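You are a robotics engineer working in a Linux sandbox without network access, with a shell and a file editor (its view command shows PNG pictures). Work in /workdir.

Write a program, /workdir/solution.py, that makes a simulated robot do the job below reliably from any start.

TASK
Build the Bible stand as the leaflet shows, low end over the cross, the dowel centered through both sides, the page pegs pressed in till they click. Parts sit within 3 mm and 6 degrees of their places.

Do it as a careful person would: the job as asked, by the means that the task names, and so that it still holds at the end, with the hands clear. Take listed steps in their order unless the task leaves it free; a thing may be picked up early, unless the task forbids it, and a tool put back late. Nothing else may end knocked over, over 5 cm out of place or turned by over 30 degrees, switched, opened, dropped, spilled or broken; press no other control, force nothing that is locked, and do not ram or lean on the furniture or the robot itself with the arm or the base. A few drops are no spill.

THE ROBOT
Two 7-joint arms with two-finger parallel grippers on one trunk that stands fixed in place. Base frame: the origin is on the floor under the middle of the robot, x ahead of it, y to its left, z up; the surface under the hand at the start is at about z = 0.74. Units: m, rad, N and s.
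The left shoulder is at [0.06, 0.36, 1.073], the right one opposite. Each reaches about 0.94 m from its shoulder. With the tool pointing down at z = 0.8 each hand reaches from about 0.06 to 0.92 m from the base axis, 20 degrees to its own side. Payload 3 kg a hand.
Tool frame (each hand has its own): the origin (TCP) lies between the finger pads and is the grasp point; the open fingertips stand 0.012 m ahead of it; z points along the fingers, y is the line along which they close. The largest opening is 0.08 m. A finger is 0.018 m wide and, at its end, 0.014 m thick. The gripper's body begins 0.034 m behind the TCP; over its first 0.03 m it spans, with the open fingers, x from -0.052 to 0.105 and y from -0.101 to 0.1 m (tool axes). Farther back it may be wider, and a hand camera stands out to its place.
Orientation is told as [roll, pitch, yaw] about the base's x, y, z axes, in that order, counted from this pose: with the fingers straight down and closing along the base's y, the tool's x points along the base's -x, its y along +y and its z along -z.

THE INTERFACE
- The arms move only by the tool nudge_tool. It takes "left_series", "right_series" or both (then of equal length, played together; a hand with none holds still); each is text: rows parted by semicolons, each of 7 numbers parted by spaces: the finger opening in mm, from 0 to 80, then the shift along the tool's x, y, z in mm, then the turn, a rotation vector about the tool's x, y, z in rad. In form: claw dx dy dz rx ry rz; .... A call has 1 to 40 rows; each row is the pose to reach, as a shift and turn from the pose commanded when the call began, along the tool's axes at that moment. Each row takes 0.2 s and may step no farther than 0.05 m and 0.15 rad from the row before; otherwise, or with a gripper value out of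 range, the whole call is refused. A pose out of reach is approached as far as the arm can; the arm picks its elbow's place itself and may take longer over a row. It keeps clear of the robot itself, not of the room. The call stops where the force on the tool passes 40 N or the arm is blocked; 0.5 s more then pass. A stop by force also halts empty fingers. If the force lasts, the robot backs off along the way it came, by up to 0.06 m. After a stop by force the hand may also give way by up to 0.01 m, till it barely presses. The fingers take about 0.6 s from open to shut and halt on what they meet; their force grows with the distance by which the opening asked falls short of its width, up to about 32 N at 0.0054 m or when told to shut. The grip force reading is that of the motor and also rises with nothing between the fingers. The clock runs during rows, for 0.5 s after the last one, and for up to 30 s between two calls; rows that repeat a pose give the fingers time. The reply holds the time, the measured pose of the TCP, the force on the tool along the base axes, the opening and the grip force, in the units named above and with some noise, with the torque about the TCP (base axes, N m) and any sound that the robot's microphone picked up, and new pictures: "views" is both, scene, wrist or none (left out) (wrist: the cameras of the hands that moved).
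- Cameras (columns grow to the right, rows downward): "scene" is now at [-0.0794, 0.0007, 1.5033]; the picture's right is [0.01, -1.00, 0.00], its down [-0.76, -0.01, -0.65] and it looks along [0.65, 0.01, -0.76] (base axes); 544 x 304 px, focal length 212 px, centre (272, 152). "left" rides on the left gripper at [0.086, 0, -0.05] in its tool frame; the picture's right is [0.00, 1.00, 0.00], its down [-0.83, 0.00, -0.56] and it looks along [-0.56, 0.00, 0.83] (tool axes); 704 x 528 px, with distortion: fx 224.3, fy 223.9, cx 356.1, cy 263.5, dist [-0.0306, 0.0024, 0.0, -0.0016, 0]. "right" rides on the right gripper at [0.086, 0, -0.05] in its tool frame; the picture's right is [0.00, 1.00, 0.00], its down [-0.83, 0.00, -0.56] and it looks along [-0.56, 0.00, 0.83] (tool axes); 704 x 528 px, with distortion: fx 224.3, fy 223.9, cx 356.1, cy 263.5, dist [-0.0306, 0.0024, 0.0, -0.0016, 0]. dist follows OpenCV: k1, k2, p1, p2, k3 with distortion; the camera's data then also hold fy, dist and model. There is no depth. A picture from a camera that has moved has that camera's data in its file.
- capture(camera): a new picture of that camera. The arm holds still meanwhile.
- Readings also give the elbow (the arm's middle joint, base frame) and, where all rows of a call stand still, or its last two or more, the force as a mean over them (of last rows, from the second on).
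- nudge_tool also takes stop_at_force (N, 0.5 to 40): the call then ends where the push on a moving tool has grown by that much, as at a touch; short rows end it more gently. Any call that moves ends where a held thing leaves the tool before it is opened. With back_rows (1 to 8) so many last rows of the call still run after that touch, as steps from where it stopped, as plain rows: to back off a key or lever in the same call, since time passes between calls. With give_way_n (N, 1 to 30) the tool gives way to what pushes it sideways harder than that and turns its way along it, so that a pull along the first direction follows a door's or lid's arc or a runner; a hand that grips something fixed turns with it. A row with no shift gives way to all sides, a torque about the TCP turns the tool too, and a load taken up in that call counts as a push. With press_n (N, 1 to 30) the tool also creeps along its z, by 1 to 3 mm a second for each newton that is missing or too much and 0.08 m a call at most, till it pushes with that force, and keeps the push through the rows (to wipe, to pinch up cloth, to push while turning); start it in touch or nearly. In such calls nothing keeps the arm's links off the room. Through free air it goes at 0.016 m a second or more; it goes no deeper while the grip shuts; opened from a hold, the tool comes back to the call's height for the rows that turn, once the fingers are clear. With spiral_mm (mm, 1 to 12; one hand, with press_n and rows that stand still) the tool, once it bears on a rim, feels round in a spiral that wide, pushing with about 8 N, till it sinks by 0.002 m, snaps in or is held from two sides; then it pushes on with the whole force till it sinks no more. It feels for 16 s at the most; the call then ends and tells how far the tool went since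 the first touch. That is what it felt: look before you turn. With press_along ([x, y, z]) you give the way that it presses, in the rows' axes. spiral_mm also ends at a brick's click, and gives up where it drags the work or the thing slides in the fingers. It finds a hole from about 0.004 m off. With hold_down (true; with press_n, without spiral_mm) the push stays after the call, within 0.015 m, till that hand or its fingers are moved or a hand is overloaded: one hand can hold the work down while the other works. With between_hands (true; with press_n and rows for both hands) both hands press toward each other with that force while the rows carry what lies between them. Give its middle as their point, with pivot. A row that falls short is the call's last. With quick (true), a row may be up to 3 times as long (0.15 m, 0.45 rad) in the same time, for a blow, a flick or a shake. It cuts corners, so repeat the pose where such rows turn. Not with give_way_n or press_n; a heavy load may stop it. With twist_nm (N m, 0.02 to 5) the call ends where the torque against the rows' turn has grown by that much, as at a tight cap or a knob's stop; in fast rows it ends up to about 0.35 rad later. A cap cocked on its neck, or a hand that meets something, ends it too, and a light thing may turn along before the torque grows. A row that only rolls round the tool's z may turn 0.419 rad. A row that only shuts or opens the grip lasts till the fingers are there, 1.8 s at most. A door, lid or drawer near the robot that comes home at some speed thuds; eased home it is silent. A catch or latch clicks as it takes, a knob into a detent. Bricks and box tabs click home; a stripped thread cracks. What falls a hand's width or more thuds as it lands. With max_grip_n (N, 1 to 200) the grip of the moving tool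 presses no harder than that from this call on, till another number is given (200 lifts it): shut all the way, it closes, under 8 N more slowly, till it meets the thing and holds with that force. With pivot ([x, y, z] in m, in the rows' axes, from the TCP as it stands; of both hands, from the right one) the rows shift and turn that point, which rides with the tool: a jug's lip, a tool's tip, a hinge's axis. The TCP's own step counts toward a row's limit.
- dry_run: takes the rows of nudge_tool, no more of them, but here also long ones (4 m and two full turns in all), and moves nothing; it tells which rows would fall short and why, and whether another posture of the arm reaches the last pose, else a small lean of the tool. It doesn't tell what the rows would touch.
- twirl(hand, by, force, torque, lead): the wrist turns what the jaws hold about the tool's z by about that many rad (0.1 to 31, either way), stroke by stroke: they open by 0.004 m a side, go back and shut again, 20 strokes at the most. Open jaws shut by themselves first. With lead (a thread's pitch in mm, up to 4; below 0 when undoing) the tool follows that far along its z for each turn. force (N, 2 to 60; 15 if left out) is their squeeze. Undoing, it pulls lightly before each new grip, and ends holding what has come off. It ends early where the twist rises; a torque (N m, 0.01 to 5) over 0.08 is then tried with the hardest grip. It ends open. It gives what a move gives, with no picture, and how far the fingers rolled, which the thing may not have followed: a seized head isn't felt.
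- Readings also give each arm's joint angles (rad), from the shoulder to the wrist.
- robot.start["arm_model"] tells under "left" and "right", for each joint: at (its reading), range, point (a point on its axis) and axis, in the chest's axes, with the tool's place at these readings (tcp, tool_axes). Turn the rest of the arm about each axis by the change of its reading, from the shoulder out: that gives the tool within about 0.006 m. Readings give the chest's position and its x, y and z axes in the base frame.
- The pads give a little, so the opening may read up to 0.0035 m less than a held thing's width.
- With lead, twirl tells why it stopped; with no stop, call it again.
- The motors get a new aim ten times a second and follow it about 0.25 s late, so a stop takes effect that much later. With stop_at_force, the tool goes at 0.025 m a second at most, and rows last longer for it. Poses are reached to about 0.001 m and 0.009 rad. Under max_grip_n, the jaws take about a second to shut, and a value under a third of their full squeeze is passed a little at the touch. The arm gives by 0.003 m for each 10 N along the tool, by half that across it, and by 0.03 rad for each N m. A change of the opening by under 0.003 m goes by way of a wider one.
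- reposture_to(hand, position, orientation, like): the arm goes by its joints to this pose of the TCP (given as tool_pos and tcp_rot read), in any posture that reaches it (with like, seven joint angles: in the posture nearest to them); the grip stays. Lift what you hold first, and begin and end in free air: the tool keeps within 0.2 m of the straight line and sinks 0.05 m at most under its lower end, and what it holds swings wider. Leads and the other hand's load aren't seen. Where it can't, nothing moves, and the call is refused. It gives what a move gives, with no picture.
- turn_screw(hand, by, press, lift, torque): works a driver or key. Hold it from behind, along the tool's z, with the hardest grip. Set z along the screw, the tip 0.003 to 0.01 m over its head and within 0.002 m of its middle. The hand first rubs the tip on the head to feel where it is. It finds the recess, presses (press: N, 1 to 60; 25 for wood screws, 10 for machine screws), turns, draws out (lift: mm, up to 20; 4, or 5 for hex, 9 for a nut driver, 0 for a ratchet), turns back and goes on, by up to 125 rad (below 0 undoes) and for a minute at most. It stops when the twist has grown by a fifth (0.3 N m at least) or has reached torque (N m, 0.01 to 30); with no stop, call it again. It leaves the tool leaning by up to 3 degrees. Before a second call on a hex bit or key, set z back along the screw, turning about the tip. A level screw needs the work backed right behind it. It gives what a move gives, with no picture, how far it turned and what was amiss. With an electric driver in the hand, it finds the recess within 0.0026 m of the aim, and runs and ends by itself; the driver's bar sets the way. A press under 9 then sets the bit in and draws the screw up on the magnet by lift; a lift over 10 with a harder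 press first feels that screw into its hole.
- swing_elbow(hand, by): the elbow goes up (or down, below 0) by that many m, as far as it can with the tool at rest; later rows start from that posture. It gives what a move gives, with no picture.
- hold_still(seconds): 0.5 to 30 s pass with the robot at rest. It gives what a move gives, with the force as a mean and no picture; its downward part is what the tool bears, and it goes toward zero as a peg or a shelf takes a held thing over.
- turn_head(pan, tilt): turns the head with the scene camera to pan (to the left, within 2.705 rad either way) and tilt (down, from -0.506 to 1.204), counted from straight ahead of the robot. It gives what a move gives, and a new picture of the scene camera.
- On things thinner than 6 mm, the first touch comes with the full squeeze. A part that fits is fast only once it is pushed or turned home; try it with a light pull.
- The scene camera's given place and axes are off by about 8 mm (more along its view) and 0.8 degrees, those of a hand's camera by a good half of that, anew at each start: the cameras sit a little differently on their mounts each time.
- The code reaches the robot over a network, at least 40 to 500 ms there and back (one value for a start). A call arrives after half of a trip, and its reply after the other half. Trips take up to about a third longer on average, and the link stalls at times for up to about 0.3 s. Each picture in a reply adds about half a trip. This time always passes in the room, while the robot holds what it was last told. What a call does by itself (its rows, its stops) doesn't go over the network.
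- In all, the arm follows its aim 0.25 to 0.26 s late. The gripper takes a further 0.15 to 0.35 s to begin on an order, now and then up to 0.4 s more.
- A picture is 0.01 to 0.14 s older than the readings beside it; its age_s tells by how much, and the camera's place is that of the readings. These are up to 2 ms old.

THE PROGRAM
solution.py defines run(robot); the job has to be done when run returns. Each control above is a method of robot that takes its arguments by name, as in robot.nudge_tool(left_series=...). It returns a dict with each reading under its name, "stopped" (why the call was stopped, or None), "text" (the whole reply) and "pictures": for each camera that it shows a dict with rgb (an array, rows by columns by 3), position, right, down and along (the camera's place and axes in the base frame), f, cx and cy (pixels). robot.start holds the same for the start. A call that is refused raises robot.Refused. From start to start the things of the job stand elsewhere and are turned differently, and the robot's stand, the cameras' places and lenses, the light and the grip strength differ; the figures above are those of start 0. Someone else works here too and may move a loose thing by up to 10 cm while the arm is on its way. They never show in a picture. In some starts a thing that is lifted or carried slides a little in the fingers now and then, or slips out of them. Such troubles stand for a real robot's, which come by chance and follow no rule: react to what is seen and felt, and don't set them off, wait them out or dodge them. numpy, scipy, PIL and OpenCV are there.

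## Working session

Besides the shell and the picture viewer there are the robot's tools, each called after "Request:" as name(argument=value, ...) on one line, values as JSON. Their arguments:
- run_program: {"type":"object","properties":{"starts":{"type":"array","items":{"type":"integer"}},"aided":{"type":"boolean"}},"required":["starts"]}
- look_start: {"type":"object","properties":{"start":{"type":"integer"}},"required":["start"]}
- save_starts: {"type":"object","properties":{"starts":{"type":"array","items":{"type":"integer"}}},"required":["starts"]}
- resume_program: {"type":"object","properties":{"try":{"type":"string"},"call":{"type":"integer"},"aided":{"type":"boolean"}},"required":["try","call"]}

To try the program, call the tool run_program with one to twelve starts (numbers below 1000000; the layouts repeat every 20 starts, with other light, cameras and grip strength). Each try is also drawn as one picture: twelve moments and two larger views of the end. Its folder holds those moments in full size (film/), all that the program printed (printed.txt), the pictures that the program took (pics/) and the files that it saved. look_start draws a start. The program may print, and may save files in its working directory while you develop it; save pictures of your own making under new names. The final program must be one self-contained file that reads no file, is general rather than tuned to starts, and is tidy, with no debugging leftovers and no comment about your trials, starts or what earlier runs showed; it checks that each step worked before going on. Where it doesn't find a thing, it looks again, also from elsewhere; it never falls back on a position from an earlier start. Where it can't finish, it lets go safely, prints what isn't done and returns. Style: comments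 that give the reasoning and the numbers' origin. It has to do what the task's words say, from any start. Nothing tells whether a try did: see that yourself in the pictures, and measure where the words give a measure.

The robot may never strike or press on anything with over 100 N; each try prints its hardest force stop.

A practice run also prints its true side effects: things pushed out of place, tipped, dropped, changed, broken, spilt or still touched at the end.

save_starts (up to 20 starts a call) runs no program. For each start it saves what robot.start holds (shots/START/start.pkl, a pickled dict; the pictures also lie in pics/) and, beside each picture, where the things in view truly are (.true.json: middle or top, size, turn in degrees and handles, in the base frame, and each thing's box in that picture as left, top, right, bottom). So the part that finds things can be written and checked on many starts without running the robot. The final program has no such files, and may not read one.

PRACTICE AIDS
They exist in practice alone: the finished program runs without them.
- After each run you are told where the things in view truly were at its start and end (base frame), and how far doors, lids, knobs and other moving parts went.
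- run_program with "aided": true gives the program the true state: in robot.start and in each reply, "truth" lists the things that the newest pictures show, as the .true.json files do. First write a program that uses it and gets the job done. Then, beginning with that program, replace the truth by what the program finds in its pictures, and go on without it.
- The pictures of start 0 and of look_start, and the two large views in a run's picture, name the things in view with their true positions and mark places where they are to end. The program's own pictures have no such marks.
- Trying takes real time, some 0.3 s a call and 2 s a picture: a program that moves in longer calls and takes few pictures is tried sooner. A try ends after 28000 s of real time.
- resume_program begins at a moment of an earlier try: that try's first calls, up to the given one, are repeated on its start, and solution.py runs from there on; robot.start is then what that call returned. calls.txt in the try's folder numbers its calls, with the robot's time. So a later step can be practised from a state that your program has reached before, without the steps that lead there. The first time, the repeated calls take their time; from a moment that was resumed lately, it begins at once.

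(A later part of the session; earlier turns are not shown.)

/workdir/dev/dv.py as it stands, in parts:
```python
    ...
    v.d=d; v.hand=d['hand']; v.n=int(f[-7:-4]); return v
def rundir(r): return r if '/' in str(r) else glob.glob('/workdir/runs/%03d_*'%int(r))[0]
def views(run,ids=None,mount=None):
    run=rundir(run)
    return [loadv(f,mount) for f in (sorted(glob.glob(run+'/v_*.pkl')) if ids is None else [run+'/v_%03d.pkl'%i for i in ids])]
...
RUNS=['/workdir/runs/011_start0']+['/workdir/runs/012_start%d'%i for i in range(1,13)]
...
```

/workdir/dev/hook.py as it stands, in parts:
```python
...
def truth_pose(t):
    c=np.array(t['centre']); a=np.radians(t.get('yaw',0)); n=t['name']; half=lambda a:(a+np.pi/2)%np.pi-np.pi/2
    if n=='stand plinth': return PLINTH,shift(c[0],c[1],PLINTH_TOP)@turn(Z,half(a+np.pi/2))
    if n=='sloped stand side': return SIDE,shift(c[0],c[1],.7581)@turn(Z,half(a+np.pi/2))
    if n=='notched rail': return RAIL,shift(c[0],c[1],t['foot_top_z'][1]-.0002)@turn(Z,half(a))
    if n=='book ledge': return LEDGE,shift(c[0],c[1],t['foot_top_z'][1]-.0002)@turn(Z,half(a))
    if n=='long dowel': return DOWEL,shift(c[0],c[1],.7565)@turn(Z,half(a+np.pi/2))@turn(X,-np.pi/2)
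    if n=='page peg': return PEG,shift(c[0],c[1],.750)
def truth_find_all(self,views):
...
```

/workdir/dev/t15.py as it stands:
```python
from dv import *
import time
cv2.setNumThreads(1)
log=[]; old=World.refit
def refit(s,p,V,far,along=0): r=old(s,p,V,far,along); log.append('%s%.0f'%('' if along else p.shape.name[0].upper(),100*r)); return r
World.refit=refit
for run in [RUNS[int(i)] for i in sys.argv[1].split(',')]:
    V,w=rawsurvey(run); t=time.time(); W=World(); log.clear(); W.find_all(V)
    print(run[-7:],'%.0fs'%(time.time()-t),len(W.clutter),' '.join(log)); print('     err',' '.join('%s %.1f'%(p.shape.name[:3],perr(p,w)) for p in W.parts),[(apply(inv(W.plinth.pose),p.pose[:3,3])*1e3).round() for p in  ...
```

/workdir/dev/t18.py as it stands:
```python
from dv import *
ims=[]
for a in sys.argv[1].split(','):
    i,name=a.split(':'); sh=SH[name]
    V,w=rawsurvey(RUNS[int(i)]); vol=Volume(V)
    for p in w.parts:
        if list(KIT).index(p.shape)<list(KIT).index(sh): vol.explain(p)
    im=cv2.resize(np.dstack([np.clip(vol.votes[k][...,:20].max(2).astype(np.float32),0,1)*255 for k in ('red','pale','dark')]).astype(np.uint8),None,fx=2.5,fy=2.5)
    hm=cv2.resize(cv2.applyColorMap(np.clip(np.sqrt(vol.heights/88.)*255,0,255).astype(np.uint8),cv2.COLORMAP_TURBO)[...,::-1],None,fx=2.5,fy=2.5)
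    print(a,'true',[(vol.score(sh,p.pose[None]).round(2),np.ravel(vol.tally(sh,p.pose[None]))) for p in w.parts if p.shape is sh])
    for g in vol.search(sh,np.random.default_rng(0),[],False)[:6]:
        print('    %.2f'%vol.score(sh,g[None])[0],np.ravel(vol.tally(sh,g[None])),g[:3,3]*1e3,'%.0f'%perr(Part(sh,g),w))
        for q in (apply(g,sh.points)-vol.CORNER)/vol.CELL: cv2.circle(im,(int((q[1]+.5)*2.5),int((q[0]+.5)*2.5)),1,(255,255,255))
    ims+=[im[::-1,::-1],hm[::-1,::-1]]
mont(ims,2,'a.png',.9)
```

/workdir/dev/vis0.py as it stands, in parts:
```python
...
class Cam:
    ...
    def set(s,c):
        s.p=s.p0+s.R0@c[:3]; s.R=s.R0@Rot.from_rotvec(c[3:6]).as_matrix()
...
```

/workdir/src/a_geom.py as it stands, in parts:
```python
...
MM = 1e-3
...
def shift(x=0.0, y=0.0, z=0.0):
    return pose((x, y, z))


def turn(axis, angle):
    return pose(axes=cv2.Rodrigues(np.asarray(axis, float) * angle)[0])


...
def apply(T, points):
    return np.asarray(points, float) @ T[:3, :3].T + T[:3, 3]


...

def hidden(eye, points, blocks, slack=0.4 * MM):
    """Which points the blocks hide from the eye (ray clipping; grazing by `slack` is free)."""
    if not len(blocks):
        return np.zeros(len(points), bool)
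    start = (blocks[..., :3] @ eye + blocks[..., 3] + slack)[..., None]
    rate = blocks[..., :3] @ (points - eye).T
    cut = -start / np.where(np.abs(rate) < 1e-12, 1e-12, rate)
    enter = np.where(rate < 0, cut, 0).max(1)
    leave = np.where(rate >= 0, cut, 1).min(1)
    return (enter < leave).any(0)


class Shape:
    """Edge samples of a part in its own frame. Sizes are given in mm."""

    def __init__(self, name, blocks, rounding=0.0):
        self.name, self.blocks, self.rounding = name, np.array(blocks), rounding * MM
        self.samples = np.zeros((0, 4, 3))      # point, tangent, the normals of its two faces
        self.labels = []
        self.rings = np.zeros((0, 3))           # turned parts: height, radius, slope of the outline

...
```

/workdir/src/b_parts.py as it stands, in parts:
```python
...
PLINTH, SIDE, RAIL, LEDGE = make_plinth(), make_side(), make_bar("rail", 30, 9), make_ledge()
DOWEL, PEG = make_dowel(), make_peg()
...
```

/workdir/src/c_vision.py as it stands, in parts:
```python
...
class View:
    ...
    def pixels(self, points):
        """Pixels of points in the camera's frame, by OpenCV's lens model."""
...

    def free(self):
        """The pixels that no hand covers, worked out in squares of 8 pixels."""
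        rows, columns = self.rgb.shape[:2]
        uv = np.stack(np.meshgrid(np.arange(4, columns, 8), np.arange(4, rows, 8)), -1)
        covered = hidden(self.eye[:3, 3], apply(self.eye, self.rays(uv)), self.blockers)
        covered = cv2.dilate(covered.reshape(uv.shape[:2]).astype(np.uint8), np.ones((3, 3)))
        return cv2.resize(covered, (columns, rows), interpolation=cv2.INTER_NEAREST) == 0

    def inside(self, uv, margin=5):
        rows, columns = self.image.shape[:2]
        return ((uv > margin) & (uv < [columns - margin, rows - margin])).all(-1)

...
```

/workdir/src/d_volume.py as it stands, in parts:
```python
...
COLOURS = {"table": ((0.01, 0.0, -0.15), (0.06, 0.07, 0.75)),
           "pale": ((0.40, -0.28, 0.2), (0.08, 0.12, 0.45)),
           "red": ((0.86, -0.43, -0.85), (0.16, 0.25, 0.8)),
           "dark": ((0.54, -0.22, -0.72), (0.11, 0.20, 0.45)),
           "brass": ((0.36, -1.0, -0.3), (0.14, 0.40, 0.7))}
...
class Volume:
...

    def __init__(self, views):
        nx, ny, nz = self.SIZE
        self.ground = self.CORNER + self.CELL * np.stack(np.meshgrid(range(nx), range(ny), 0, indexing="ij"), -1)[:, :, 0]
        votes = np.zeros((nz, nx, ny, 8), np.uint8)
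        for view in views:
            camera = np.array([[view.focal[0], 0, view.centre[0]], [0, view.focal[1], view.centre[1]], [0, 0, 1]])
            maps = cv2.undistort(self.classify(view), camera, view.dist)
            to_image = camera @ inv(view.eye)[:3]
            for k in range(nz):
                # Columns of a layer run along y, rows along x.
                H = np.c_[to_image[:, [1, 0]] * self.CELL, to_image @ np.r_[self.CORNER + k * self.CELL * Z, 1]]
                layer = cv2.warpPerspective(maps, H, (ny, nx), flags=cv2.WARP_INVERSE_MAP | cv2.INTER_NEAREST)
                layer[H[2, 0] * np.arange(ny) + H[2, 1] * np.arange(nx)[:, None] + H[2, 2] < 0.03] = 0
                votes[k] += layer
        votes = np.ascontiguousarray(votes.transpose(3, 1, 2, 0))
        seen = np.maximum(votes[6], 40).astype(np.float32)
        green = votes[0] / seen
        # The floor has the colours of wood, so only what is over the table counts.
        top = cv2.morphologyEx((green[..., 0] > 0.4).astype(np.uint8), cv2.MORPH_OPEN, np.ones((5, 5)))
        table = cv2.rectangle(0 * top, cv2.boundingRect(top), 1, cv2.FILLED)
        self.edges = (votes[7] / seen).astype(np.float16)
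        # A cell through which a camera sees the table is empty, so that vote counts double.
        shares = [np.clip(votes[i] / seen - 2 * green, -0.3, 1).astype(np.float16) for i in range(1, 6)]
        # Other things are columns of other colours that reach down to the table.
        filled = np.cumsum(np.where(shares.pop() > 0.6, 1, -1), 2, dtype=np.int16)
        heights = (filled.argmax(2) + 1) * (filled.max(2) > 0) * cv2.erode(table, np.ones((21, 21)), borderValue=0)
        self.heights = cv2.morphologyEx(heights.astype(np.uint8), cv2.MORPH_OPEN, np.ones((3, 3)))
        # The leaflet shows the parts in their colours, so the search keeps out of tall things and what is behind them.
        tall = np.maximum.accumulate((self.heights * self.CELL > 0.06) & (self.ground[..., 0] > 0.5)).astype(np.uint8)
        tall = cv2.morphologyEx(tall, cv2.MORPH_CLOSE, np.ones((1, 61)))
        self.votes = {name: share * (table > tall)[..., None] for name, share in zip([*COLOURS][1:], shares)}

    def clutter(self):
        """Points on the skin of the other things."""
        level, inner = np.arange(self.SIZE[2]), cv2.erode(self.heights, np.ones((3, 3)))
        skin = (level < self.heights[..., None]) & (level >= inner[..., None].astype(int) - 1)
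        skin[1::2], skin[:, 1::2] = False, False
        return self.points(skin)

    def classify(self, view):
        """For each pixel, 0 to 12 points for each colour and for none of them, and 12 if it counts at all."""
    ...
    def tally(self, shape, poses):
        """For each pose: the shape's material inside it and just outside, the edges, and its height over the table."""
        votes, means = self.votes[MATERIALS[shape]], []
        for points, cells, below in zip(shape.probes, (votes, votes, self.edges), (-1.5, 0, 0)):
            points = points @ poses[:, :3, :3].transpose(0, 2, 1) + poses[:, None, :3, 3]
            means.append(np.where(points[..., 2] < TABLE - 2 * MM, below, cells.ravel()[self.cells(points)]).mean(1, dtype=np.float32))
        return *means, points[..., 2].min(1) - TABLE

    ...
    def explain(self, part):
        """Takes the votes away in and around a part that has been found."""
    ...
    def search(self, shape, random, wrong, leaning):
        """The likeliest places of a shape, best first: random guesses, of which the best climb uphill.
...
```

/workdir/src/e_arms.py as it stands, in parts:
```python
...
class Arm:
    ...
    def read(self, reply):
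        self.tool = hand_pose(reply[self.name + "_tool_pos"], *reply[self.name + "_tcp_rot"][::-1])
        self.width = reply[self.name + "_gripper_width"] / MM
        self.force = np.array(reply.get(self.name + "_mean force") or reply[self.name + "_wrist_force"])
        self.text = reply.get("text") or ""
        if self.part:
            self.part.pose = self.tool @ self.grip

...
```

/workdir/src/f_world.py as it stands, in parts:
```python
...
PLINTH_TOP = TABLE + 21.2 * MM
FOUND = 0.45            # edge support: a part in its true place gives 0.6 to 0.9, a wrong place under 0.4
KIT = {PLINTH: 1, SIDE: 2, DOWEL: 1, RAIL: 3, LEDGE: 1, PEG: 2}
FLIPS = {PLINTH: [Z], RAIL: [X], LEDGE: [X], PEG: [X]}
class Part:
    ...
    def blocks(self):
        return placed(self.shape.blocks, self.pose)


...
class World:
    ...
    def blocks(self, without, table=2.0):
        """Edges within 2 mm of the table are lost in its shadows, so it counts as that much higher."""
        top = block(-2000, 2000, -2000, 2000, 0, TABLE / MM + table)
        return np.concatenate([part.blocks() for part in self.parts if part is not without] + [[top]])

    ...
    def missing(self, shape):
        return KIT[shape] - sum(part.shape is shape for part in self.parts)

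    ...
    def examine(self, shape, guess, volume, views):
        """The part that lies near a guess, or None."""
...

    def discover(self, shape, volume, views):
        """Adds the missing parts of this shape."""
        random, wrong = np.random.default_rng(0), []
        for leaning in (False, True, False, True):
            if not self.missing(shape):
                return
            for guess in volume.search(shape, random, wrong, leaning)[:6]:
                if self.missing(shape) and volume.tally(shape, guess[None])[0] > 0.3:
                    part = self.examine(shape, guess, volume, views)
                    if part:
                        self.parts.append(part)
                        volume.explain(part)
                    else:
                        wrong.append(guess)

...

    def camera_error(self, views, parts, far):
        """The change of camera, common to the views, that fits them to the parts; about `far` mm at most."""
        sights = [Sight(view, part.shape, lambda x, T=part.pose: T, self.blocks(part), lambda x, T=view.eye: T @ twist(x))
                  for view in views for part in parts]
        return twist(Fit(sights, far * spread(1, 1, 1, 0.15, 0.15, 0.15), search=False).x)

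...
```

View /workdir/dev/a.png

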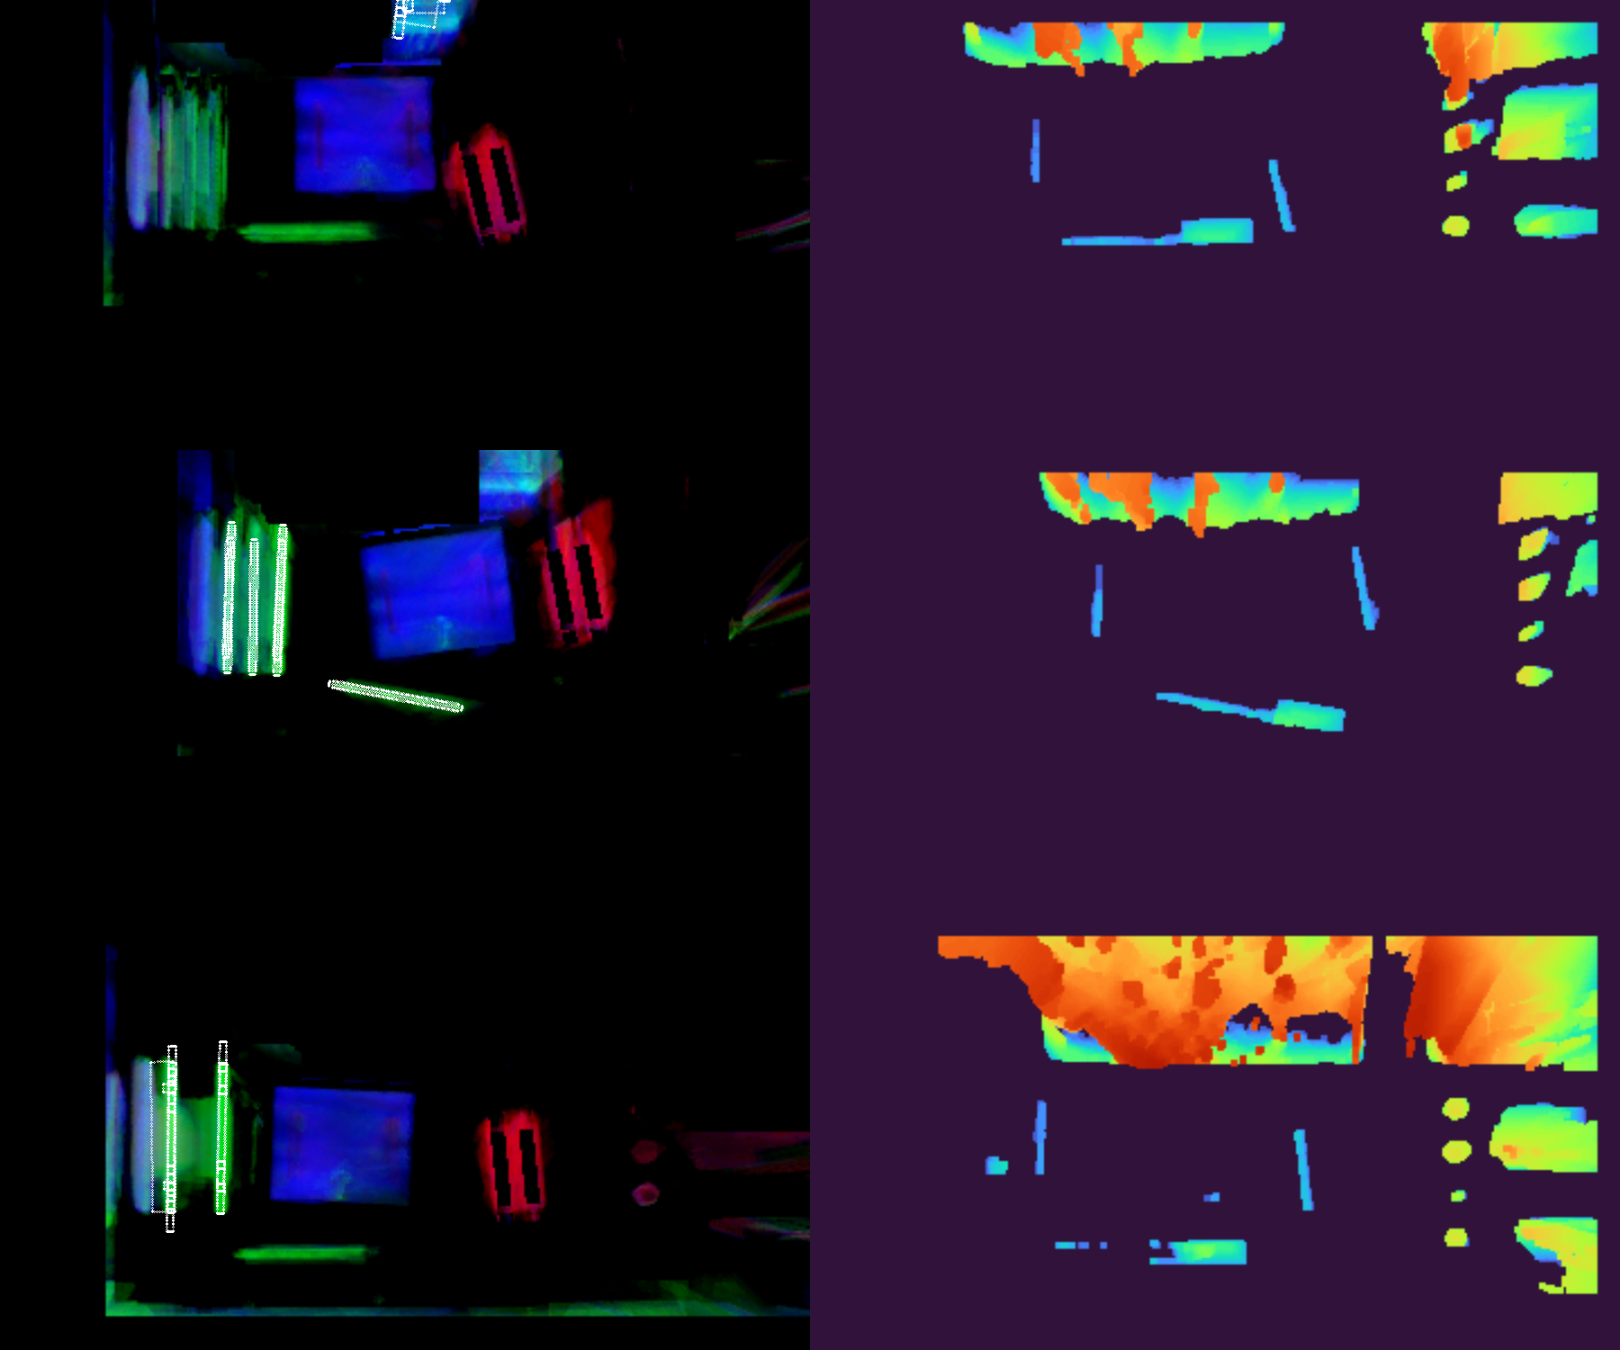

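```bash
cd /workdir && python3 - <<'EOF'
s=open('/workdir/src/a_geom.py').read()
old=s[s.index("def hidden("):s.index("class Shape")]
s=s.replace(old,'''def free_share(eye, points, blocks, slack=0.4 * MM):
    """How much of the way from the eye to each point is clear of the blocks (grazing by `slack` is free)."""
    start = (blocks[..., :3] @ eye + blocks[..., 3] + slack)[..., None]
    rate = blocks[..., :3] @ (points - eye).T
    cut = -start / np.where(np.abs(rate) < 1e-12, 1e-12, rate)
    enter = np.where(rate < 0, cut, 0).max(1)
    leave = np.where(rate >= 0, cut, 1).min(1)
    return np.where(enter < leave, enter, 1).min(0, initial=1)


def hidden(eye, points, blocks, slack=0.4 * MM):
    return free_share(eye, points, blocks, slack) < 1


''')
open('/workdir/src/a_geom.py','w').write(s)
s=open('/workdir/src/c_vision.py').read()
old=s[s.index("    def free(self):"):s.index("    def inside(")]
s=s.replace(old,'''    def depths(self, blocks, step):
        """How far each pixel sees before one of the blocks, 2 m at most; worked out in squares of `step` pixels."""
        rows, columns = self.rgb.shape[:2]
        uv = np.stack(np.meshgrid(np.arange(step / 2, columns, step), np.arange(step / 2, rows, step)), -1)
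        rays = self.rays(uv)
        shares = free_share(self.eye[:3, 3], apply(self.eye, 2 * rays / rays[:, 2:]), blocks)
        return cv2.resize(2 * shares.reshape(uv.shape[:2]).astype(np.float32), (columns, rows), interpolation=cv2.INTER_NEAREST)

    def free(self):
        """The pixels that no hand covers, with 8 pixels to spare."""
        return cv2.erode(self.depths(self.blockers, 8), np.ones((17, 17))) == 2

''')
open('/workdir/src/c_vision.py','w').write(s)
s=open('/workdir/src/d_volume.py').read()
s=s.replace("def __init__(self, views):","def __init__(self, views, known):")
old=s[s.index("            maps = cv2.undistort"):s.index("        votes = np.ascontig")]
s=s.replace(old,'''            plain = cv2.initUndistortRectifyMap(camera, view.dist, None, camera, view.rgb.shape[1::-1], cv2.CV_32FC1)
            maps, depths = (cv2.remap(image, *plain, cv2.INTER_NEAREST) for image in (self.classify(view), view.depths(known, 4)))
            to_image = camera @ inv(view.eye)[:3]
            for k in range(nz):
                # Columns of a layer run along y, rows along x.
                H = np.c_[to_image[:, [1, 0]] * self.CELL, to_image @ np.r_[self.CORNER + k * self.CELL * Z, 1]]
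                layer, limit = (cv2.warpPerspective(image, H, (ny, nx), flags=cv2.WARP_INVERSE_MAP) for image in (maps, depths))
                # A picture has no say about what lies behind the parts already known.
                depth = H[2, 0] * np.arange(ny) + H[2, 1] * np.arange(nx)[:, None] + H[2, 2]
                cv2.add(votes[k], layer, votes[k], ((depth > 0.03) & (depth < limit)).astype(np.uint8))
''')
s=s.replace('''        self.votes = {name: share * (table > tall)[..., None] for name, share in zip([*COLOURS][1:], shares)}
''','''        open_to = cv2.dilate(table, np.ones((9, 9))) > tall
        open_to[[0, -1]], open_to[:, [0, -1]] = False, False
        self.votes = {name: share * open_to[..., None] for name, share in zip([*COLOURS][1:], shares)}
''')
open('/workdir/src/d_volume.py','w').write(s)
s=open('/workdir/src/f_world.py').read()
s=s.replace("DOWEL: 1, RAIL: 3,","RAIL: 3, DOWEL: 1,")
old=s[s.index("    def discover("):s.index("    def camera_error")]
s=s.replace(old,'''    def discover(self, shape, volume, views, random, leaning):
        """Adds what it finds of the missing parts of this shape."""
        wrong = []
        for _ in range(2):
            for guess in volume.search(shape, random, wrong, leaning)[:5] if self.missing(shape) else []:
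                if self.missing(shape) and volume.tally(shape, guess[None])[0] > 0.3:
                    part = self.examine(shape, guess, volume, views)
                    if part:
                        self.parts.append(part)
                        volume.explain(part)
                    else:
                        wrong.append(guess)

    def find_all(self, views):
        random = np.random.default_rng(0)
        for round_ in range(2):
            volume = Volume(views, self.blocks(None)[:-1])
            if not round_:
                self.clutter = volume.clutter()
            for part in self.parts:
                volume.explain(part)
            for leaning in (False, True)[:round_ + 1]:
                for shape in KIT:
                    self.discover(shape, volume, views, random, leaning)
            if not any(map(self.missing, KIT)):
                break
        self.plinth = self.parts[0]

''')
open('/workdir/src/f_world.py','w').write(s)
EOF
cd dev; sed -i 's/Volume(V)/Volume(V,np.zeros((0,6,4)))/' t16.py t17.py t18.py; ./par.sh t15.py 0,1,2,3,4,5 6,7,8,9,10,11,12
```

```text
_start0 17s 9679 P77 77 65 S67 67 S70 70 R71 71 58 R66 66 54 R56 57 69 R70 70 57 R79 79 63 D66 66 L66 66 52 P80 80 64 P59 59 78
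     err pli 0.2 sid 0.5 sid 0.5 rai 0.4 rai 0.6 rai 0.5 dow 0.5 led 0.4 peg 0.7 peg 0.7 []
_start1 20s 13859 P70 70 59 S57 57 S60 60 R64 64 51 R51 51 63 R50 50 61 R57 57 48 R66 64 51 D60 60 L16 L53 53 38 P71 71 54 P52 52 71
     err pli 0.3 sid 1.0 sid 1.2 rai 0.6 rai 0.7 rai 2.2 dow 1.3 led 1.5 peg 0.7 peg 0.8 []
_start2 18s 18502 P74 74 62 S59 59 S66 66 R70 70 54 R58 58 48 R48 48 62 R62 63 49 D67 67 L56 56 43 P56 57 72 P71 71 49
     err pli 0.2 sid 0.9 sid 1.0 rai 1.0 rai 1.7 rai 0.6 dow 0.4 led 0.6 peg 0.3 peg 0.5 []
_start3 17s 11863 P71 71 62 S62 62 S66 66 R67 67 52 R68 68 57 R70 69 53 R73 73 58 D72 72 L60 60 45 P74 74 54 P76 76 55
     err pli 0.3 sid 2.0 sid 1.8 rai 1.3 rai 1.1 rai 1.1 dow 0.9 led 1.0 peg 1.0 peg 0.7 []
_start4 19s 14792 P70 70 62 S57 57 S62 62 R70 70 53 R48 54 64 R52 51 64 R61 61 50 R71 71 55 D65 65 L16 L14 L26 L15 L58 58 42 P53 53 70 P56 56 70
     err pli 0.1 sid 1.1 sid 1.1 rai 0.8 rai 0.8 rai 0.8 dow 0.3 led 0.6 peg 0.7 peg 0.7 []
_start5 17s 23255 P76 76 63 S65 65 S69 69 R75 75 59 R77 77 60 R74 74 59 D69 69 L63 63 45 P78 78 54 P57 57 75
     err pli 0.3 sid 0.6 sid 0.6 rai 0.2 rai 0.5 rai 0.3 dow 0.9 led 0.7 peg 0.2 peg 0.4 []
_start6 16s 13622 P78 78 66 S62 62 S68 68 R68 68 53 R40 47 56 R65 65 51 R61 61 48 D66 66 L59 59 44 P71 71 57 P55 55 68
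     err pli 0.1 sid 0.5 sid 0.7 rai 0.9 rai 0.8 rai 0.5 dow 0.7 led 0.3 peg 0.3 peg 1.0 []
_start7 19s 12138 P76 76 66 S62 62 S65 65 R66 66 52 R63 63 52 R68 64 53 R69 69 54 D62 62 L59 59 45 P56 56 72 P77 77 59
     err pli 0.2 sid 0.8 sid 0.9 rai 0.4 rai 0.3 rai 0.4 dow 0.3 led 0.5 peg 0.7 peg 1.2 []
_start8 24s 11653 P72 72 62 S63 63 S66 66 R72 72 58 R67 67 53 R52 54 69 R36 35 36 R55 56 69 R46 46 58 D64 64 L60 60 45 P75 75 53 P82 81 65
     err pli 0.3 sid 0.8 sid 0.8 rai 0.8 rai 0.6 rai 1.4 dow 1.3 led 0.7 peg 1.4 peg 1.0 []
_start9 18s 20818 P78 78 65 S63 63 S67 67 R73 73 57 R64 64 50 R52 51 62 R65 65 54 R77 77 60 D71 71 L58 58 42 P56 56 74 P56 57 75
     err pli 0.2 sid 0.6 sid 0.6 rai 0.9 rai 0.9 rai 1.1 dow 0.6 led 0.6 peg 1.3 peg 0.5 []
start10 20s 8343 P69 69 59 S56 56 S60 60 R61 61 49 R57 57 49 R53 51 63 R63 63 50 D61 61 L16 L53 53 42 P67 67 53 P67 67 54
     err pli 0.6 sid 1.0 sid 0.6 rai 0.9 rai 1.1 rai 0.7 dow 1.2 led 0.8 peg 0.5 peg 1.5 []
start11 15s 8923 P59 59 52 S57 57 S58 57 R60 61 48 R55 56 48 R59 59 48 D67 67 L51 51 41 P69 69 62 P67 67 49
     err pli 0.6 sid 0.8 sid 0.6 rai 1.0 rai 1.2 rai 1.0 dow 2.1 led 1.6 peg 1.1 peg 2.0 []
start12 18s 23863 P75 75 62 S64 64 S69 69 R71 71 54 R70 70 54 R49 49 59 R55 59 49 R42 37 33 R37 42 24 R53 54 42 D68 68 L58 58 44 P59 59 75 P55 55 71
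     err pli 0.1 sid 0.6 sid 0.7 rai 1.0 rai 1.2 rai 0.9 dow 0.2 led 0.7 peg 0.6 peg 0.3 []
```

```bash
cd /workdir/dev && cat > t19.py <<'EOF'
from dv import *
import re
for run in ('012_start2','012_start10','012_start11','012_start4'):
    d='/workdir/runs/'+run; txt=open(d+'/printed.txt').read(); a=txt.index('== dowel'); b=txt.find('==',a+10)
    print(run); L=[l for l in txt[a:b].split('\n') if re.search('NOTE|slide|fingers|TROUBLE',l)]
    print('\n'.join(re.sub(r'\s+',' ',l)[:150] for l in L[:17]))
    ids=sorted(set(int(i) for m in re.findall(r'dowel\+0 v\[([\d, ]+)\]',txt[a:b]) for i in m.split(',')))
    for v in views(d,ids[2:12]):
        tr=v.d['truth']; dw=[t for t in tr if t['name']=='long dowel']; pl=[t for t in tr if t['name']=='stand plinth']; sd=[t for t in tr if t['name']=='sloped stand side']
        if dw and pl and v.hand=='left':
            T=shift(*pl[0]['centre'][:2],PLINTH_TOP)@turn(Z,(np.radians(pl[0]['yaw'])+np.pi)%np.pi-np.pi/2)
            print('   v',v.n,'#',v.d['call'],'dowel',apply(inv(T),dw[0]['centre'])*1e3,{k:dw[0].get(k) for k in ('yaw','tilt','foot_top_z')},'plinth yaw',pl[0]['yaw'],'sides',[(s['foot_top_z'],s['tilt']) for s in sd])
print(dw)
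EOF
python3 t19.py
```

```text
012_start2
 slide #95 asked [ 0.29 0.06 -30.19] went [ 0.2 -0.2 -30.1] stop False F [-0.36 0.05 -0.28] w 22.2
 fingers #96 0 w 8.3 F [ 0.05 -0.13 -0.04]
 NOTE #102 look in seat frame [ 2.98 1.7 -170.19] [ 0.63 -0.13 -0.24] F [ 0.17 0.01 -0.68]
 slide #106 asked [-0.21 9.16 0. ] went [0. 4.1 1. ] stop True F [ 0.8 -1.3 0.1] w 8.3
 NOTE #108 look in seat frame [ -1.01 -0.74 -158.69] [-0.16 0.14 -0.11] F [ 0.8 -1.3 0.1]
 slide #111 asked [-0.25 8.71 0. ] went [-0.2 2.7 -0.3] stop True F [ 0.1 0.1 -0.5] w 8.3
 NOTE #113 look in seat frame [ -0.58 0.05 -159.63] [-0.05 0.39 -0.13] F [ 0.1 0.1 -0.5]
 slide #116 asked [-0.26 8.44 0. ] went [0.5 2.6 0. ] stop True F [-0.5 0.6 -0.3] w 8.3
 NOTE #118 look in seat frame [ -0.87 0.19 -159.56] [-0.08 -0.08 -0.12] F [-0.5 0.6 -0.3]
 slide #121 asked [-0.32 9.49 0. ] went [ 0.3 3.7 -0.2] stop True F [-0.2 0.2 -0.5] w 8.3
 NOTE #123 look in seat frame [ -0.06 0.51 -159.53] [-0.18 0.08 -0.13] F [-0.2 0.2 -0.5]
 slide #125 asked [-0.33 9.32 0. ] went [-0.9 8.6 0.4] stop False F [0. 0.05 0.27] w 8.3
 slide #126 asked [-2.21 88.17 -1.24] went [-1.8 88.7 -1.5] stop False F [-0.44 -0.05 -0.07] w 8.3
TROUBLE the dowel does not go into its hole
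   v 31 # 101 dowel [  40.03 -170.72   30.8 ] {'yaw': 91.0, 'tilt': 12, 'foot_top_z': [0.786, 0.799]} plinth yaw -89.0 sides [([0.749, 0.888], 0), ([0.749, 0.888], 0)]
   v 33 # 107 dowel [  37.25 -157.67   33.8 ] {'yaw': 91.0, 'tilt': 12, 'foot_top_z': [0.788, 0.802]} plinth yaw -89.0 sides [([0.749, 0.888], 3), ([0.749, 0.888], 0)]
   v 35 # 112 dowel [  38.24 -158.69   32.8 ] {'yaw': 91.0, 'tilt': 12, 'foot_top_z': [0.787, 0.801]} plinth yaw -89.0 sides [([0.749, 0.888], 1), ([0.749, 0.888], 0)]
   v 37 # 117 dowel [  35.5  -158.34   32.8 ] {'yaw': 92.0, 'tilt': 13, 'foot_top_z': [0.788, 0.801]} plinth yaw -88.0 sides [([0.749, 0.888], 2), ([0.749, 0.888], 0)]
   v 39 # 122 dowel [  36.5  -158.37   32.8 ] {'yaw': 92.0, 'tilt': 13, 'foot_top_z': [0.788, 0.801]} plinth yaw -88.0 sides [([0.749, 0.888], 2), ([0.749, 0.888], 0)]
012_start10
 slide #104 asked [ -0.31 0.42 -30.13] went [ 0.3 0.3 -30.6] stop False F [ 0.16 0.05 -0.05] w 21.8
 fingers #108 0 w 8.4 F [ 0.04 -0.13 -0.12]
 NOTE #114 look in seat frame [ -0.17 2.7 -172.89] [ 0.32 0.22 -0.05] F [ 0.3 0.49 -0.45]
 slide #121 asked [-0.47 9.03 0. ] went [0.2 8.4 0.2] stop False F [-0.17 -0.49 0.71] w 8.4
 slide #122 asked [-4.27 88.08 0.34] went [-4.6 88.9 0.5] stop False F [-0.54 0.24 0.17] w 8.4
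 NOTE #124 look in seat frame [ -0.96 -2.07 -64.05] [ 1.14 -0.02 -0.05] F [-0.54 0.24 0.17]
 fingers #125 22 w 22.4 F [-0.06 0.05 0.07]
 fingers #130 0 w 8.6 F [-0.75 -0.07 0.24]
 slide #131 asked [-1.17 28.03 0.07] went [-0.4 22.2 0.2] stop True F [-0.8 -0.3 0.2] w 8.6
 NOTE #134 look in seat frame [ -0.03 -2.05 -41.01] [ 1.06 -0.06 -0.07] F [-0.8 -0.3 0.2]
 slide #139 asked [-0.5 9.25 0. ] went [-0.6 7.5 0.5] stop False F [ 0.32 -3.13 -0.29] w 8.7
TROUBLE the plinth is not where it was
   v 33 # 113 dowel [  35.99 -173.12   30.8 ] {'yaw': -87.0, 'tilt': 12, 'foot_top_z': [0.786, 0.798]} plinth yaw -87.0 sides [([0.749, 0.888], 0), ([0.749, 0.888], 0)]
   v 35 # 123 dowel [ 35.7  -63.96  34.8 ] {'yaw': -87.0, 'tilt': 12, 'foot_top_z': [0.789, 0.804]} plinth yaw -87.0 sides [([0.749, 0.888], 0), ([0.749, 0.888], 0)]
   v 37 # 132 dowel [ 35.91 -40.94  35.8 ] {'yaw': -87.0, 'tilt': 5, 'foot_top_z': [0.79, 0.803]} plinth yaw -87.0 sides [([0.749, 0.888], 0), ([0.749, 0.888], 0)]
   v 38 # 134 dowel [ 36.91 -40.99  34.8 ] {'yaw': -87.0, 'tilt': 5, 'foot_top_z': [0.789, 0.804]} plinth yaw -87.0 sides [([0.748, 0.888], 0), ([0.749, 0.888], 0)]
012_start11
 slide #94 asked [ -0.09 -0.24 -29.54] went [ -0.1 0.8 -29.2] stop False F [ 0.15 -0.12 0.14] w 22.1
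 fingers #96 0 w 8.3 F [-0.06 -0.06 -0.02]
 NOTE #102 look in seat frame [ -0.08 1.82 -170.43] [-0.5 0.1 -0.01] F [ 0.02 0.09 -0.61]
 slide #106 asked [-1.17 8.25 0. ] went [-2. 7.9 -0.4] stop False F [-0.25 -0.04 0.1 ] w 8.3
 slide #107 asked [-11.42 86.98 -0.06] went [-11. 85.8 0.1] stop False F [-0.26 -0.02 0.24] w 8.3
 NOTE #109 look in seat frame [ 0.14 -0.34 -66.86] [ 0.61 -0.17 0.01] F [-0.26 -0.02 0.24]
 fingers #110 22 w 22.4 F [ 0.05 0.15 -0.26]
 fingers #114 0 w 8.7 F [-0.14 0.11 0.13]
 slide #115 asked [-4.48 30.54 -0.04] went [-4.2 29.5 -0.4] stop False F [ 0.18 -0.16 0.17] w 8.7
 NOTE #118 look in seat frame [ -0.37 -2.11 -35.63] [ 1.4 -0.65 0.12] F [ 0.18 -0.16 0.17]
 slide #120 asked [-1.22 8.87 0. ] went [-0.6 5.4 0.1] stop True F [-0.2 -0.2 -0.2] w 8.7
 NOTE #123 look in seat frame [ -0.23 -2.12 -26.12] [ 1.67 -0.6 -0.1 ] F [-0.2 -0.2 -0.2]
 slide #124 asked [-1.16 3.57 0.33] went [-0.6 2. -0.5] stop False F [ 0.41 -3.49 -0.15] w 8.7
 NOTE #127 look in seat frame [ -1.01 -2.42 -26.15] [ 2.07 -0.12 -0.21] F [ 0.41 -3.49 -0.15]
 slide #128 asked [0.3 3.8 0.62] went [0. 3.8 1. ] stop False F [ 0.41 -3.49 -0.2 ] w 8.7
TROUBLE the plinth is not where it was
   v 31 # 101 dowel [  36.59 -170.75   31.8 ] {'yaw': -82.0, 'tilt': 13, 'foot_top_z': [0.787, 0.799]} plinth yaw -82.0 sides [([0.749, 0.888], 0), ([0.749, 0.888], 0)]
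   v 33 # 108 dowel [ 36.07 -66.67  34.8 ] {'yaw': -82.0, 'tilt': 13, 'foot_top_z': [0.789, 0.802]} plinth yaw -82.0 sides [([0.749, 0.888], 0), ([0.749, 0.888], 0)]
   v 35 # 116 dowel [ 36.15 -37.39  35.8 ] {'yaw': -82.0, 'tilt': 17, 'foot_top_z': [0.789, 0.805]} plinth yaw -82.0 sides [([0.749, 0.888], 0), ([0.749, 0.888], 0)]
   v 36 # 118 dowel [ 36.15 -37.39  35.8 ] {'yaw': -82.0, 'tilt': 17, 'foot_top_z': [0.789, 0.805]} plinth yaw -82.0 sides [([0.749, 0.888], 0), ([0.749, 0.888], 0)]
   v 37 # 121 dowel [ 36.55 -27.35  35.8 ] {'yaw': -82.0, 'tilt': 19, 'foot_top_z': [0.788, 0.806]} plinth yaw -82.0 sides [([0.748, 0.888], 0), ([0.749, 0.888], 3)]
   v 38 # 123 dowel [ 36.55 -27.35  35.8 ] {'yaw': -82.0, 'tilt': 20, 'foot_top_z': [0.788, 0.806]} plinth yaw -82.0 sides [([0.748, 0.888], 0), ([0.749, 0.888], 3)]
   v 39 # 125 dowel [ 35.7  -26.22  35.8 ] {'yaw': -82.0, 'tilt': 20, 'foot_top_z': [0.788, 0.807]} plinth yaw -82.0 sides [([0.749, 0.888], 0), ([0.749, 0.888], 3)]
   v 40 # 127 dowel [ 35.23 -26.84  35.8 ] {'yaw': -82.0, 'tilt': 20, 'foot_top_z': [0.788, 0.807]} plinth yaw -81.0 sides [([0.749, 0.888], 0), ([0.749, 0.888], 3)]
012_start4
 slide #92 asked [ 4.18 -0.21 -29.66] went [ 3.4 0.3 -29.4] stop False F [ 0.06 0.12 -0.18] w 21.8
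 fingers #96 0 w 8.2 F [0.18 0.04 0.22]
 NOTE #102 look in seat frame [ -2.17 -0.33 -171.26] [-0.61 0.13 0.09] F [ 0.65 0.12 -0.87]
 slide #106 asked [-0.54 9.67 0. ] went [-0.8 10.6 0. ] stop False F [-0.09 0.13 -0.21] w 8.3
 slide #107 asked [-4.13 86.47 -0.06] went [-3.4 86.4 -0.7] stop False F [-0.62 -0.32 1.39] w 8.3
 NOTE #109 look in seat frame [ 0.02 -0.59 -65.6 ] [1.03 0.19 0.19] F [-0.62 -0.32 1.39]
 fingers #110 22 w 22.5 F [-0.16 -0.07 0.05]
 fingers #114 0 w 8.7 F [-0.04 0.13 0.11]
 slide #115 asked [-2.04 29.53 -0.05] went [-2.7 18.6 -1. ] stop True F [-0.6 -0.2 -0.3] w 8.7
 NOTE #118 look in seat frame [ -0.69 -0.51 -45.78] [ 1.26 -0.44 0.15] F [-0.6 -0.2 -0.3]
 slide #122 asked [-0.49 9.34 0. ] went [-0.4 9.3 1. ] stop False F [-0.17 -0.33 -0.74] w 8.7
 NOTE #125 look in seat frame [ 0.02 -1.43 -23.06] [ 0.66 -0.01 0.02] F [-0.17 -0.33 -0.74]
 fingers #126 22 w 21.9 F [-0.13 0.06 -0.03]
 fingers #128 0 w 0.1 F [-0.02 -0.35 -0.1 ]
 slide #130 asked [-1.6 25.99 -0.03] went [-0.7 27. -1.8] stop False F [-0.12 0.15 0.25] w 0.1
 NOTE #131 push in seat frame [-0.09 -0.11 1.37] [ 0.02 -0.03 0. ] F 
   v 31 # 101 dowel [  34.1  -171.02   33.8 ] {'yaw': -87.0, 'tilt': 2, 'foot_top_z': [0.789, 0.801]} plinth yaw -87.0 sides [([0.749, 0.888], 0), ([0.749, 0.888], 0)]
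   v 33 # 108 dowel [ 36.65 -65.01  34.8 ] {'yaw': -87.0, 'tilt': 1, 'foot_top_z': [0.789, 0.802]} plinth yaw -87.0 sides [([0.749, 0.888], 2), ([0.749, 0.888], 0)]
   v 35 # 116 dowel [ 35.59 -46.93  34.8 ] {'yaw': -87.0, 'tilt': 1, 'foot_top_z': [0.789, 0.802]} plinth yaw -87.0 sides [([0.749, 0.888], 1), ([0.749, 0.888], 0)]
   v 36 # 118 dowel [ 34.59 -46.87  34.8 ] {'yaw': -86.0, 'tilt': 1, 'foot_top_z': [0.789, 0.803]} plinth yaw -87.0 sides [([0.748, 0.888], 0), ([0.749, 0.888], 0)]
   v 37 # 123 dowel [ 35.85 -22.91  35.8 ] {'yaw': -87.0, 'tilt': 1, 'foot_top_z': [0.791, 0.802]} plinth yaw -87.0 sides [([0.749, 0.888], 0), ([0.749, 0.889], 3)]
   v 38 # 125 dowel [ 35.85 -22.91  35.8 ] {'yaw': -87.0, 'tilt': 1, 'foot_top_z': [0.791, 0.802]} plinth yaw -87.0 sides [([0.749, 0.888], 0), ([0.749, 0.889], 3)]
   v 39 # 131 dowel [36.16  2.11 33.8 ] {'yaw': -87.0, 'tilt': 0, 'foot_top_z': [0.79, 0.8]} plinth yaw -87.0 sides [([0.749, 0.888], 0), ([0.749, 0.888], 0)]
[{'name': 'long dowel', 'centre': [0.626, 0.083, 0.795], 'size': [0.18, 0.01, 0.01], 'yaw': -87.0, 'tilt': 0, 'foot_top_z': [0.79, 0.8]}]
```

```bash
cd /workdir/dev && grep -h -A0 "NOTE.*free" ../runs/012_start*/printed.txt | sed 's/  */ /g' | cut -c1-90 | head -0; python3 - <<'EOF'
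from dv import *
import re
for run in RUNS[1:]:
    txt=open(run+'/printed.txt').read(); out=[]
    for sec in txt.split('== ')[1:]:
        m=re.findall(r'NOTE #\d+ free in seat frame \[([^\]]*)\]',sec)
        if m: out.append('%s:%.1f'%(sec[:9].replace(' ',''),float(m[-1].split()[2])))
    print(run[-7:],' '.join(out))
v=views(RUNS[4])[-1]
for t in v.d['truth']: print(t)
v=views(RUNS[4],[5])[0]
for t in v.d['truth']:
    if t['name'] in('sloped stand side','stand plinth','notched rail','book ledge','long dowel','page peg'): print(t)
EOF
```

```text
_start1 rightsid:0.5 leftside:0.9 lowrail:0.4 middlera:0.4 toprail:0.1 ledge(c:0.0
_start2 rightsid:-0.0 leftside:0.5
_start3 rightsid:0.5 leftside:0.8 ledge(c:0.3
_start4 rightsid:-0.1 leftside:0.4 lowrail:0.5 middlera:0.3 toprail:0.4 ledge(c:-0.1 rightpeg:-0.2 leftpeg:-1.2
_start5 rightsid:0.5
_start6 rightsid:0.2 leftside:0.9 ledge(c:0.7 rightpeg:-0.2 leftpeg:-1.4
_start7 rightsid:0.2 leftside:0.6 lowrail:0.3 middlera:0.5 toprail:0.3 ledge(c:0.5 rightpeg:0.5
_start8 rightsid:0.3 leftside:0.4
_start9 rightsid:0.3 leftside:0.6
start10 rightsid:0.5 leftside:1.1
start11 rightsid:0.2 leftside:0.9
start12 rightsid:0.3 leftside:0.5
{'name': 'stand plinth', 'centre': [0.59, 0.079, 0.751], 'size': [0.2, 0.16, 0.022], 'yaw': -87.0, 'tilt': 0, 'foot_top_z': [0.74, 0.762]}
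{'name': 'sloped stand side', 'centre': [0.593, 0.014, 0.818], 'size': [0.009, 0.15, 0.14], 'yaw': -87.0, 'tilt': 0, 'foot_top_z': [0.748, 0.888]}
{'name': 'sloped stand side', 'centre': [0.586, 0.144, 0.818], 'size': [0.009, 0.15, 0.14], 'yaw': -87.0, 'tilt': 0, 'foot_top_z': [0.748, 0.888]}
{'name': 'notched rail', 'centre': [0.572, 0.078, 0.815], 'size': [0.2, 0.009, 0.03], 'yaw': -87.0, 'tilt': 0, 'foot_top_z': [0.8, 0.83]}
{'name': 'notched rail', 'centre': [0.609, 0.08, 0.838], 'size': [0.2, 0.009, 0.03], 'yaw': -87.0, 'tilt': 0, 'foot_top_z': [0.823, 0.853]}
{'name': 'notched rail', 'centre': [0.647, 0.083, 0.861], 'size': [0.2, 0.009, 0.03], 'yaw': -87.0, 'tilt': 0, 'foot_top_z': [0.846, 0.876]}
{'name': 'book ledge', 'centre': [0.532, 0.075, 0.803], 'size': [0.2, 0.012, 0.054], 'yaw': -87.0, 'tilt': 0, 'foot_top_z': [0.776, 0.83]}
{'name': 'long dowel', 'centre': [0.625, 0.082, 0.795], 'size': [0.18, 0.01, 0.01], 'yaw': -87.0, 'tilt': 0, 'foot_top_z': [0.79, 0.8]}
{'name': 'page peg', 'centre': [0.534, 0.035, 0.838], 'size': [0.012, 0.012, 0.035], 'yaw': 10.0, 'tilt': 0, 'foot_top_z': [0.82, 0.855]}
{'name': 'page peg', 'centre': [0.529, 0.115, 0.838], 'size': [0.012, 0.012, 0.035], 'yaw': -164.0, 'tilt': 2, 'foot_top_z': [0.82, 0.856]}
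{'name': 'dowel rest', 'centre': [0.417, -0.005, 0.748], 'size': [0.255, 0.032, 0.017], 'yaw': -86.0, 'tilt': 0, 'foot_top_z': [0.74, 0.757]}
{'name': 'side holder', 'centre': [0.541, -0.144, 0.748], 'size': [0.11, 0.07, 0.017], 'yaw': 4.0, 'tilt': 0, 'foot_top_z': [0.74, 0.757]}
{'name': 'rail holder', 'centre': [0.496, 0.314, 0.746], 'size': [0.1, 0.134, 0.013], 'yaw': 0.0, 'tilt': 0, 'foot_top_z': [0.74, 0.753]}
{'name': 'bible stand leaflet', 'centre': [0.798, 0.083, 0.873], 'size': [0.42, 0.193, 0.265], 'yaw': -91.0, 'tilt': 0, 'foot_top_z': [0.74, 1.005]}
{'name': 'green highlighter barrel', 'centre': [0.457, -0.333, 0.783], 'size': [0.022, 0.022, 0.086], 'yaw': -99.0, 'tilt': 0, 'foot_top_z': [0.74, 0.826]}
{'name': 'orange highlighter barrel', 'centre': [0.515, -0.333, 0.783], 'size': [0.022, 0.022, 0.086], 'yaw': -78.0, 'tilt': 0, 'foot_top_z': [0.74, 0.826]}
{'name': 'stand plinth', 'centre': [0.59, 0.079, 0.751], 'size': [0.2, 0.16, 0.022], 'yaw': -87.0, 'tilt': 0, 'foot_top_z': [0.74, 0.762]}
{'name': 'sloped stand side', 'centre': [0.54, -0.125, 0.815], 'size': [0.009, 0.15, 0.14], 'yaw': -86.0, 'tilt': 0, 'foot_top_z': [0.745, 0.884]}
{'name': 'sloped stand side', 'centre': [0.542, -0.163, 0.815], 'size': [0.009, 0.15, 0.14], 'yaw': -86.0, 'tilt': 0, 'foot_top_z': [0.745, 0.884]}
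{'name': 'notched rail', 'centre': [0.497, 0.257, 0.76], 'size': [0.2, 0.009, 0.03], 'yaw': 1.0, 'tilt': 0, 'foot_top_z': [0.745, 0.775]}
{'name': 'notched rail', 'centre': [0.496, 0.291, 0.76], 'size': [0.2, 0.009, 0.03], 'yaw': 1.0, 'tilt': 0, 'foot_top_z': [0.745, 0.775]}
{'name': 'notched rail', 'centre': [0.496, 0.325, 0.76], 'size': [0.2, 0.009, 0.03], 'yaw': 1.0, 'tilt': 0, 'foot_top_z': [0.745, 0.775]}
{'name': 'book ledge', 'centre': [0.496, 0.359, 0.772], 'size': [0.2, 0.012, 0.054], 'yaw': 1.0, 'tilt': 0, 'foot_top_z': [0.745, 0.799]}
{'name': 'long dowel', 'centre': [0.413, 0.053, 0.757], 'size': [0.18, 0.01, 0.01], 'yaw': -86.0, 'tilt': 0, 'foot_top_z': [0.752, 0.762]}
{'name': 'page peg', 'centre': [0.525, -0.077, 0.757], 'size': [0.012, 0.012, 0.035], 'yaw': 31.0, 'tilt': 0, 'foot_top_z': [0.74, 0.775]}
{'name': 'page peg', 'centre': [0.478, 0.075, 0.757], 'size': [0.012, 0.012, 0.035], 'yaw': -167.0, 'tilt': 0, 'foot_top_z': [0.74, 0.775]}
```

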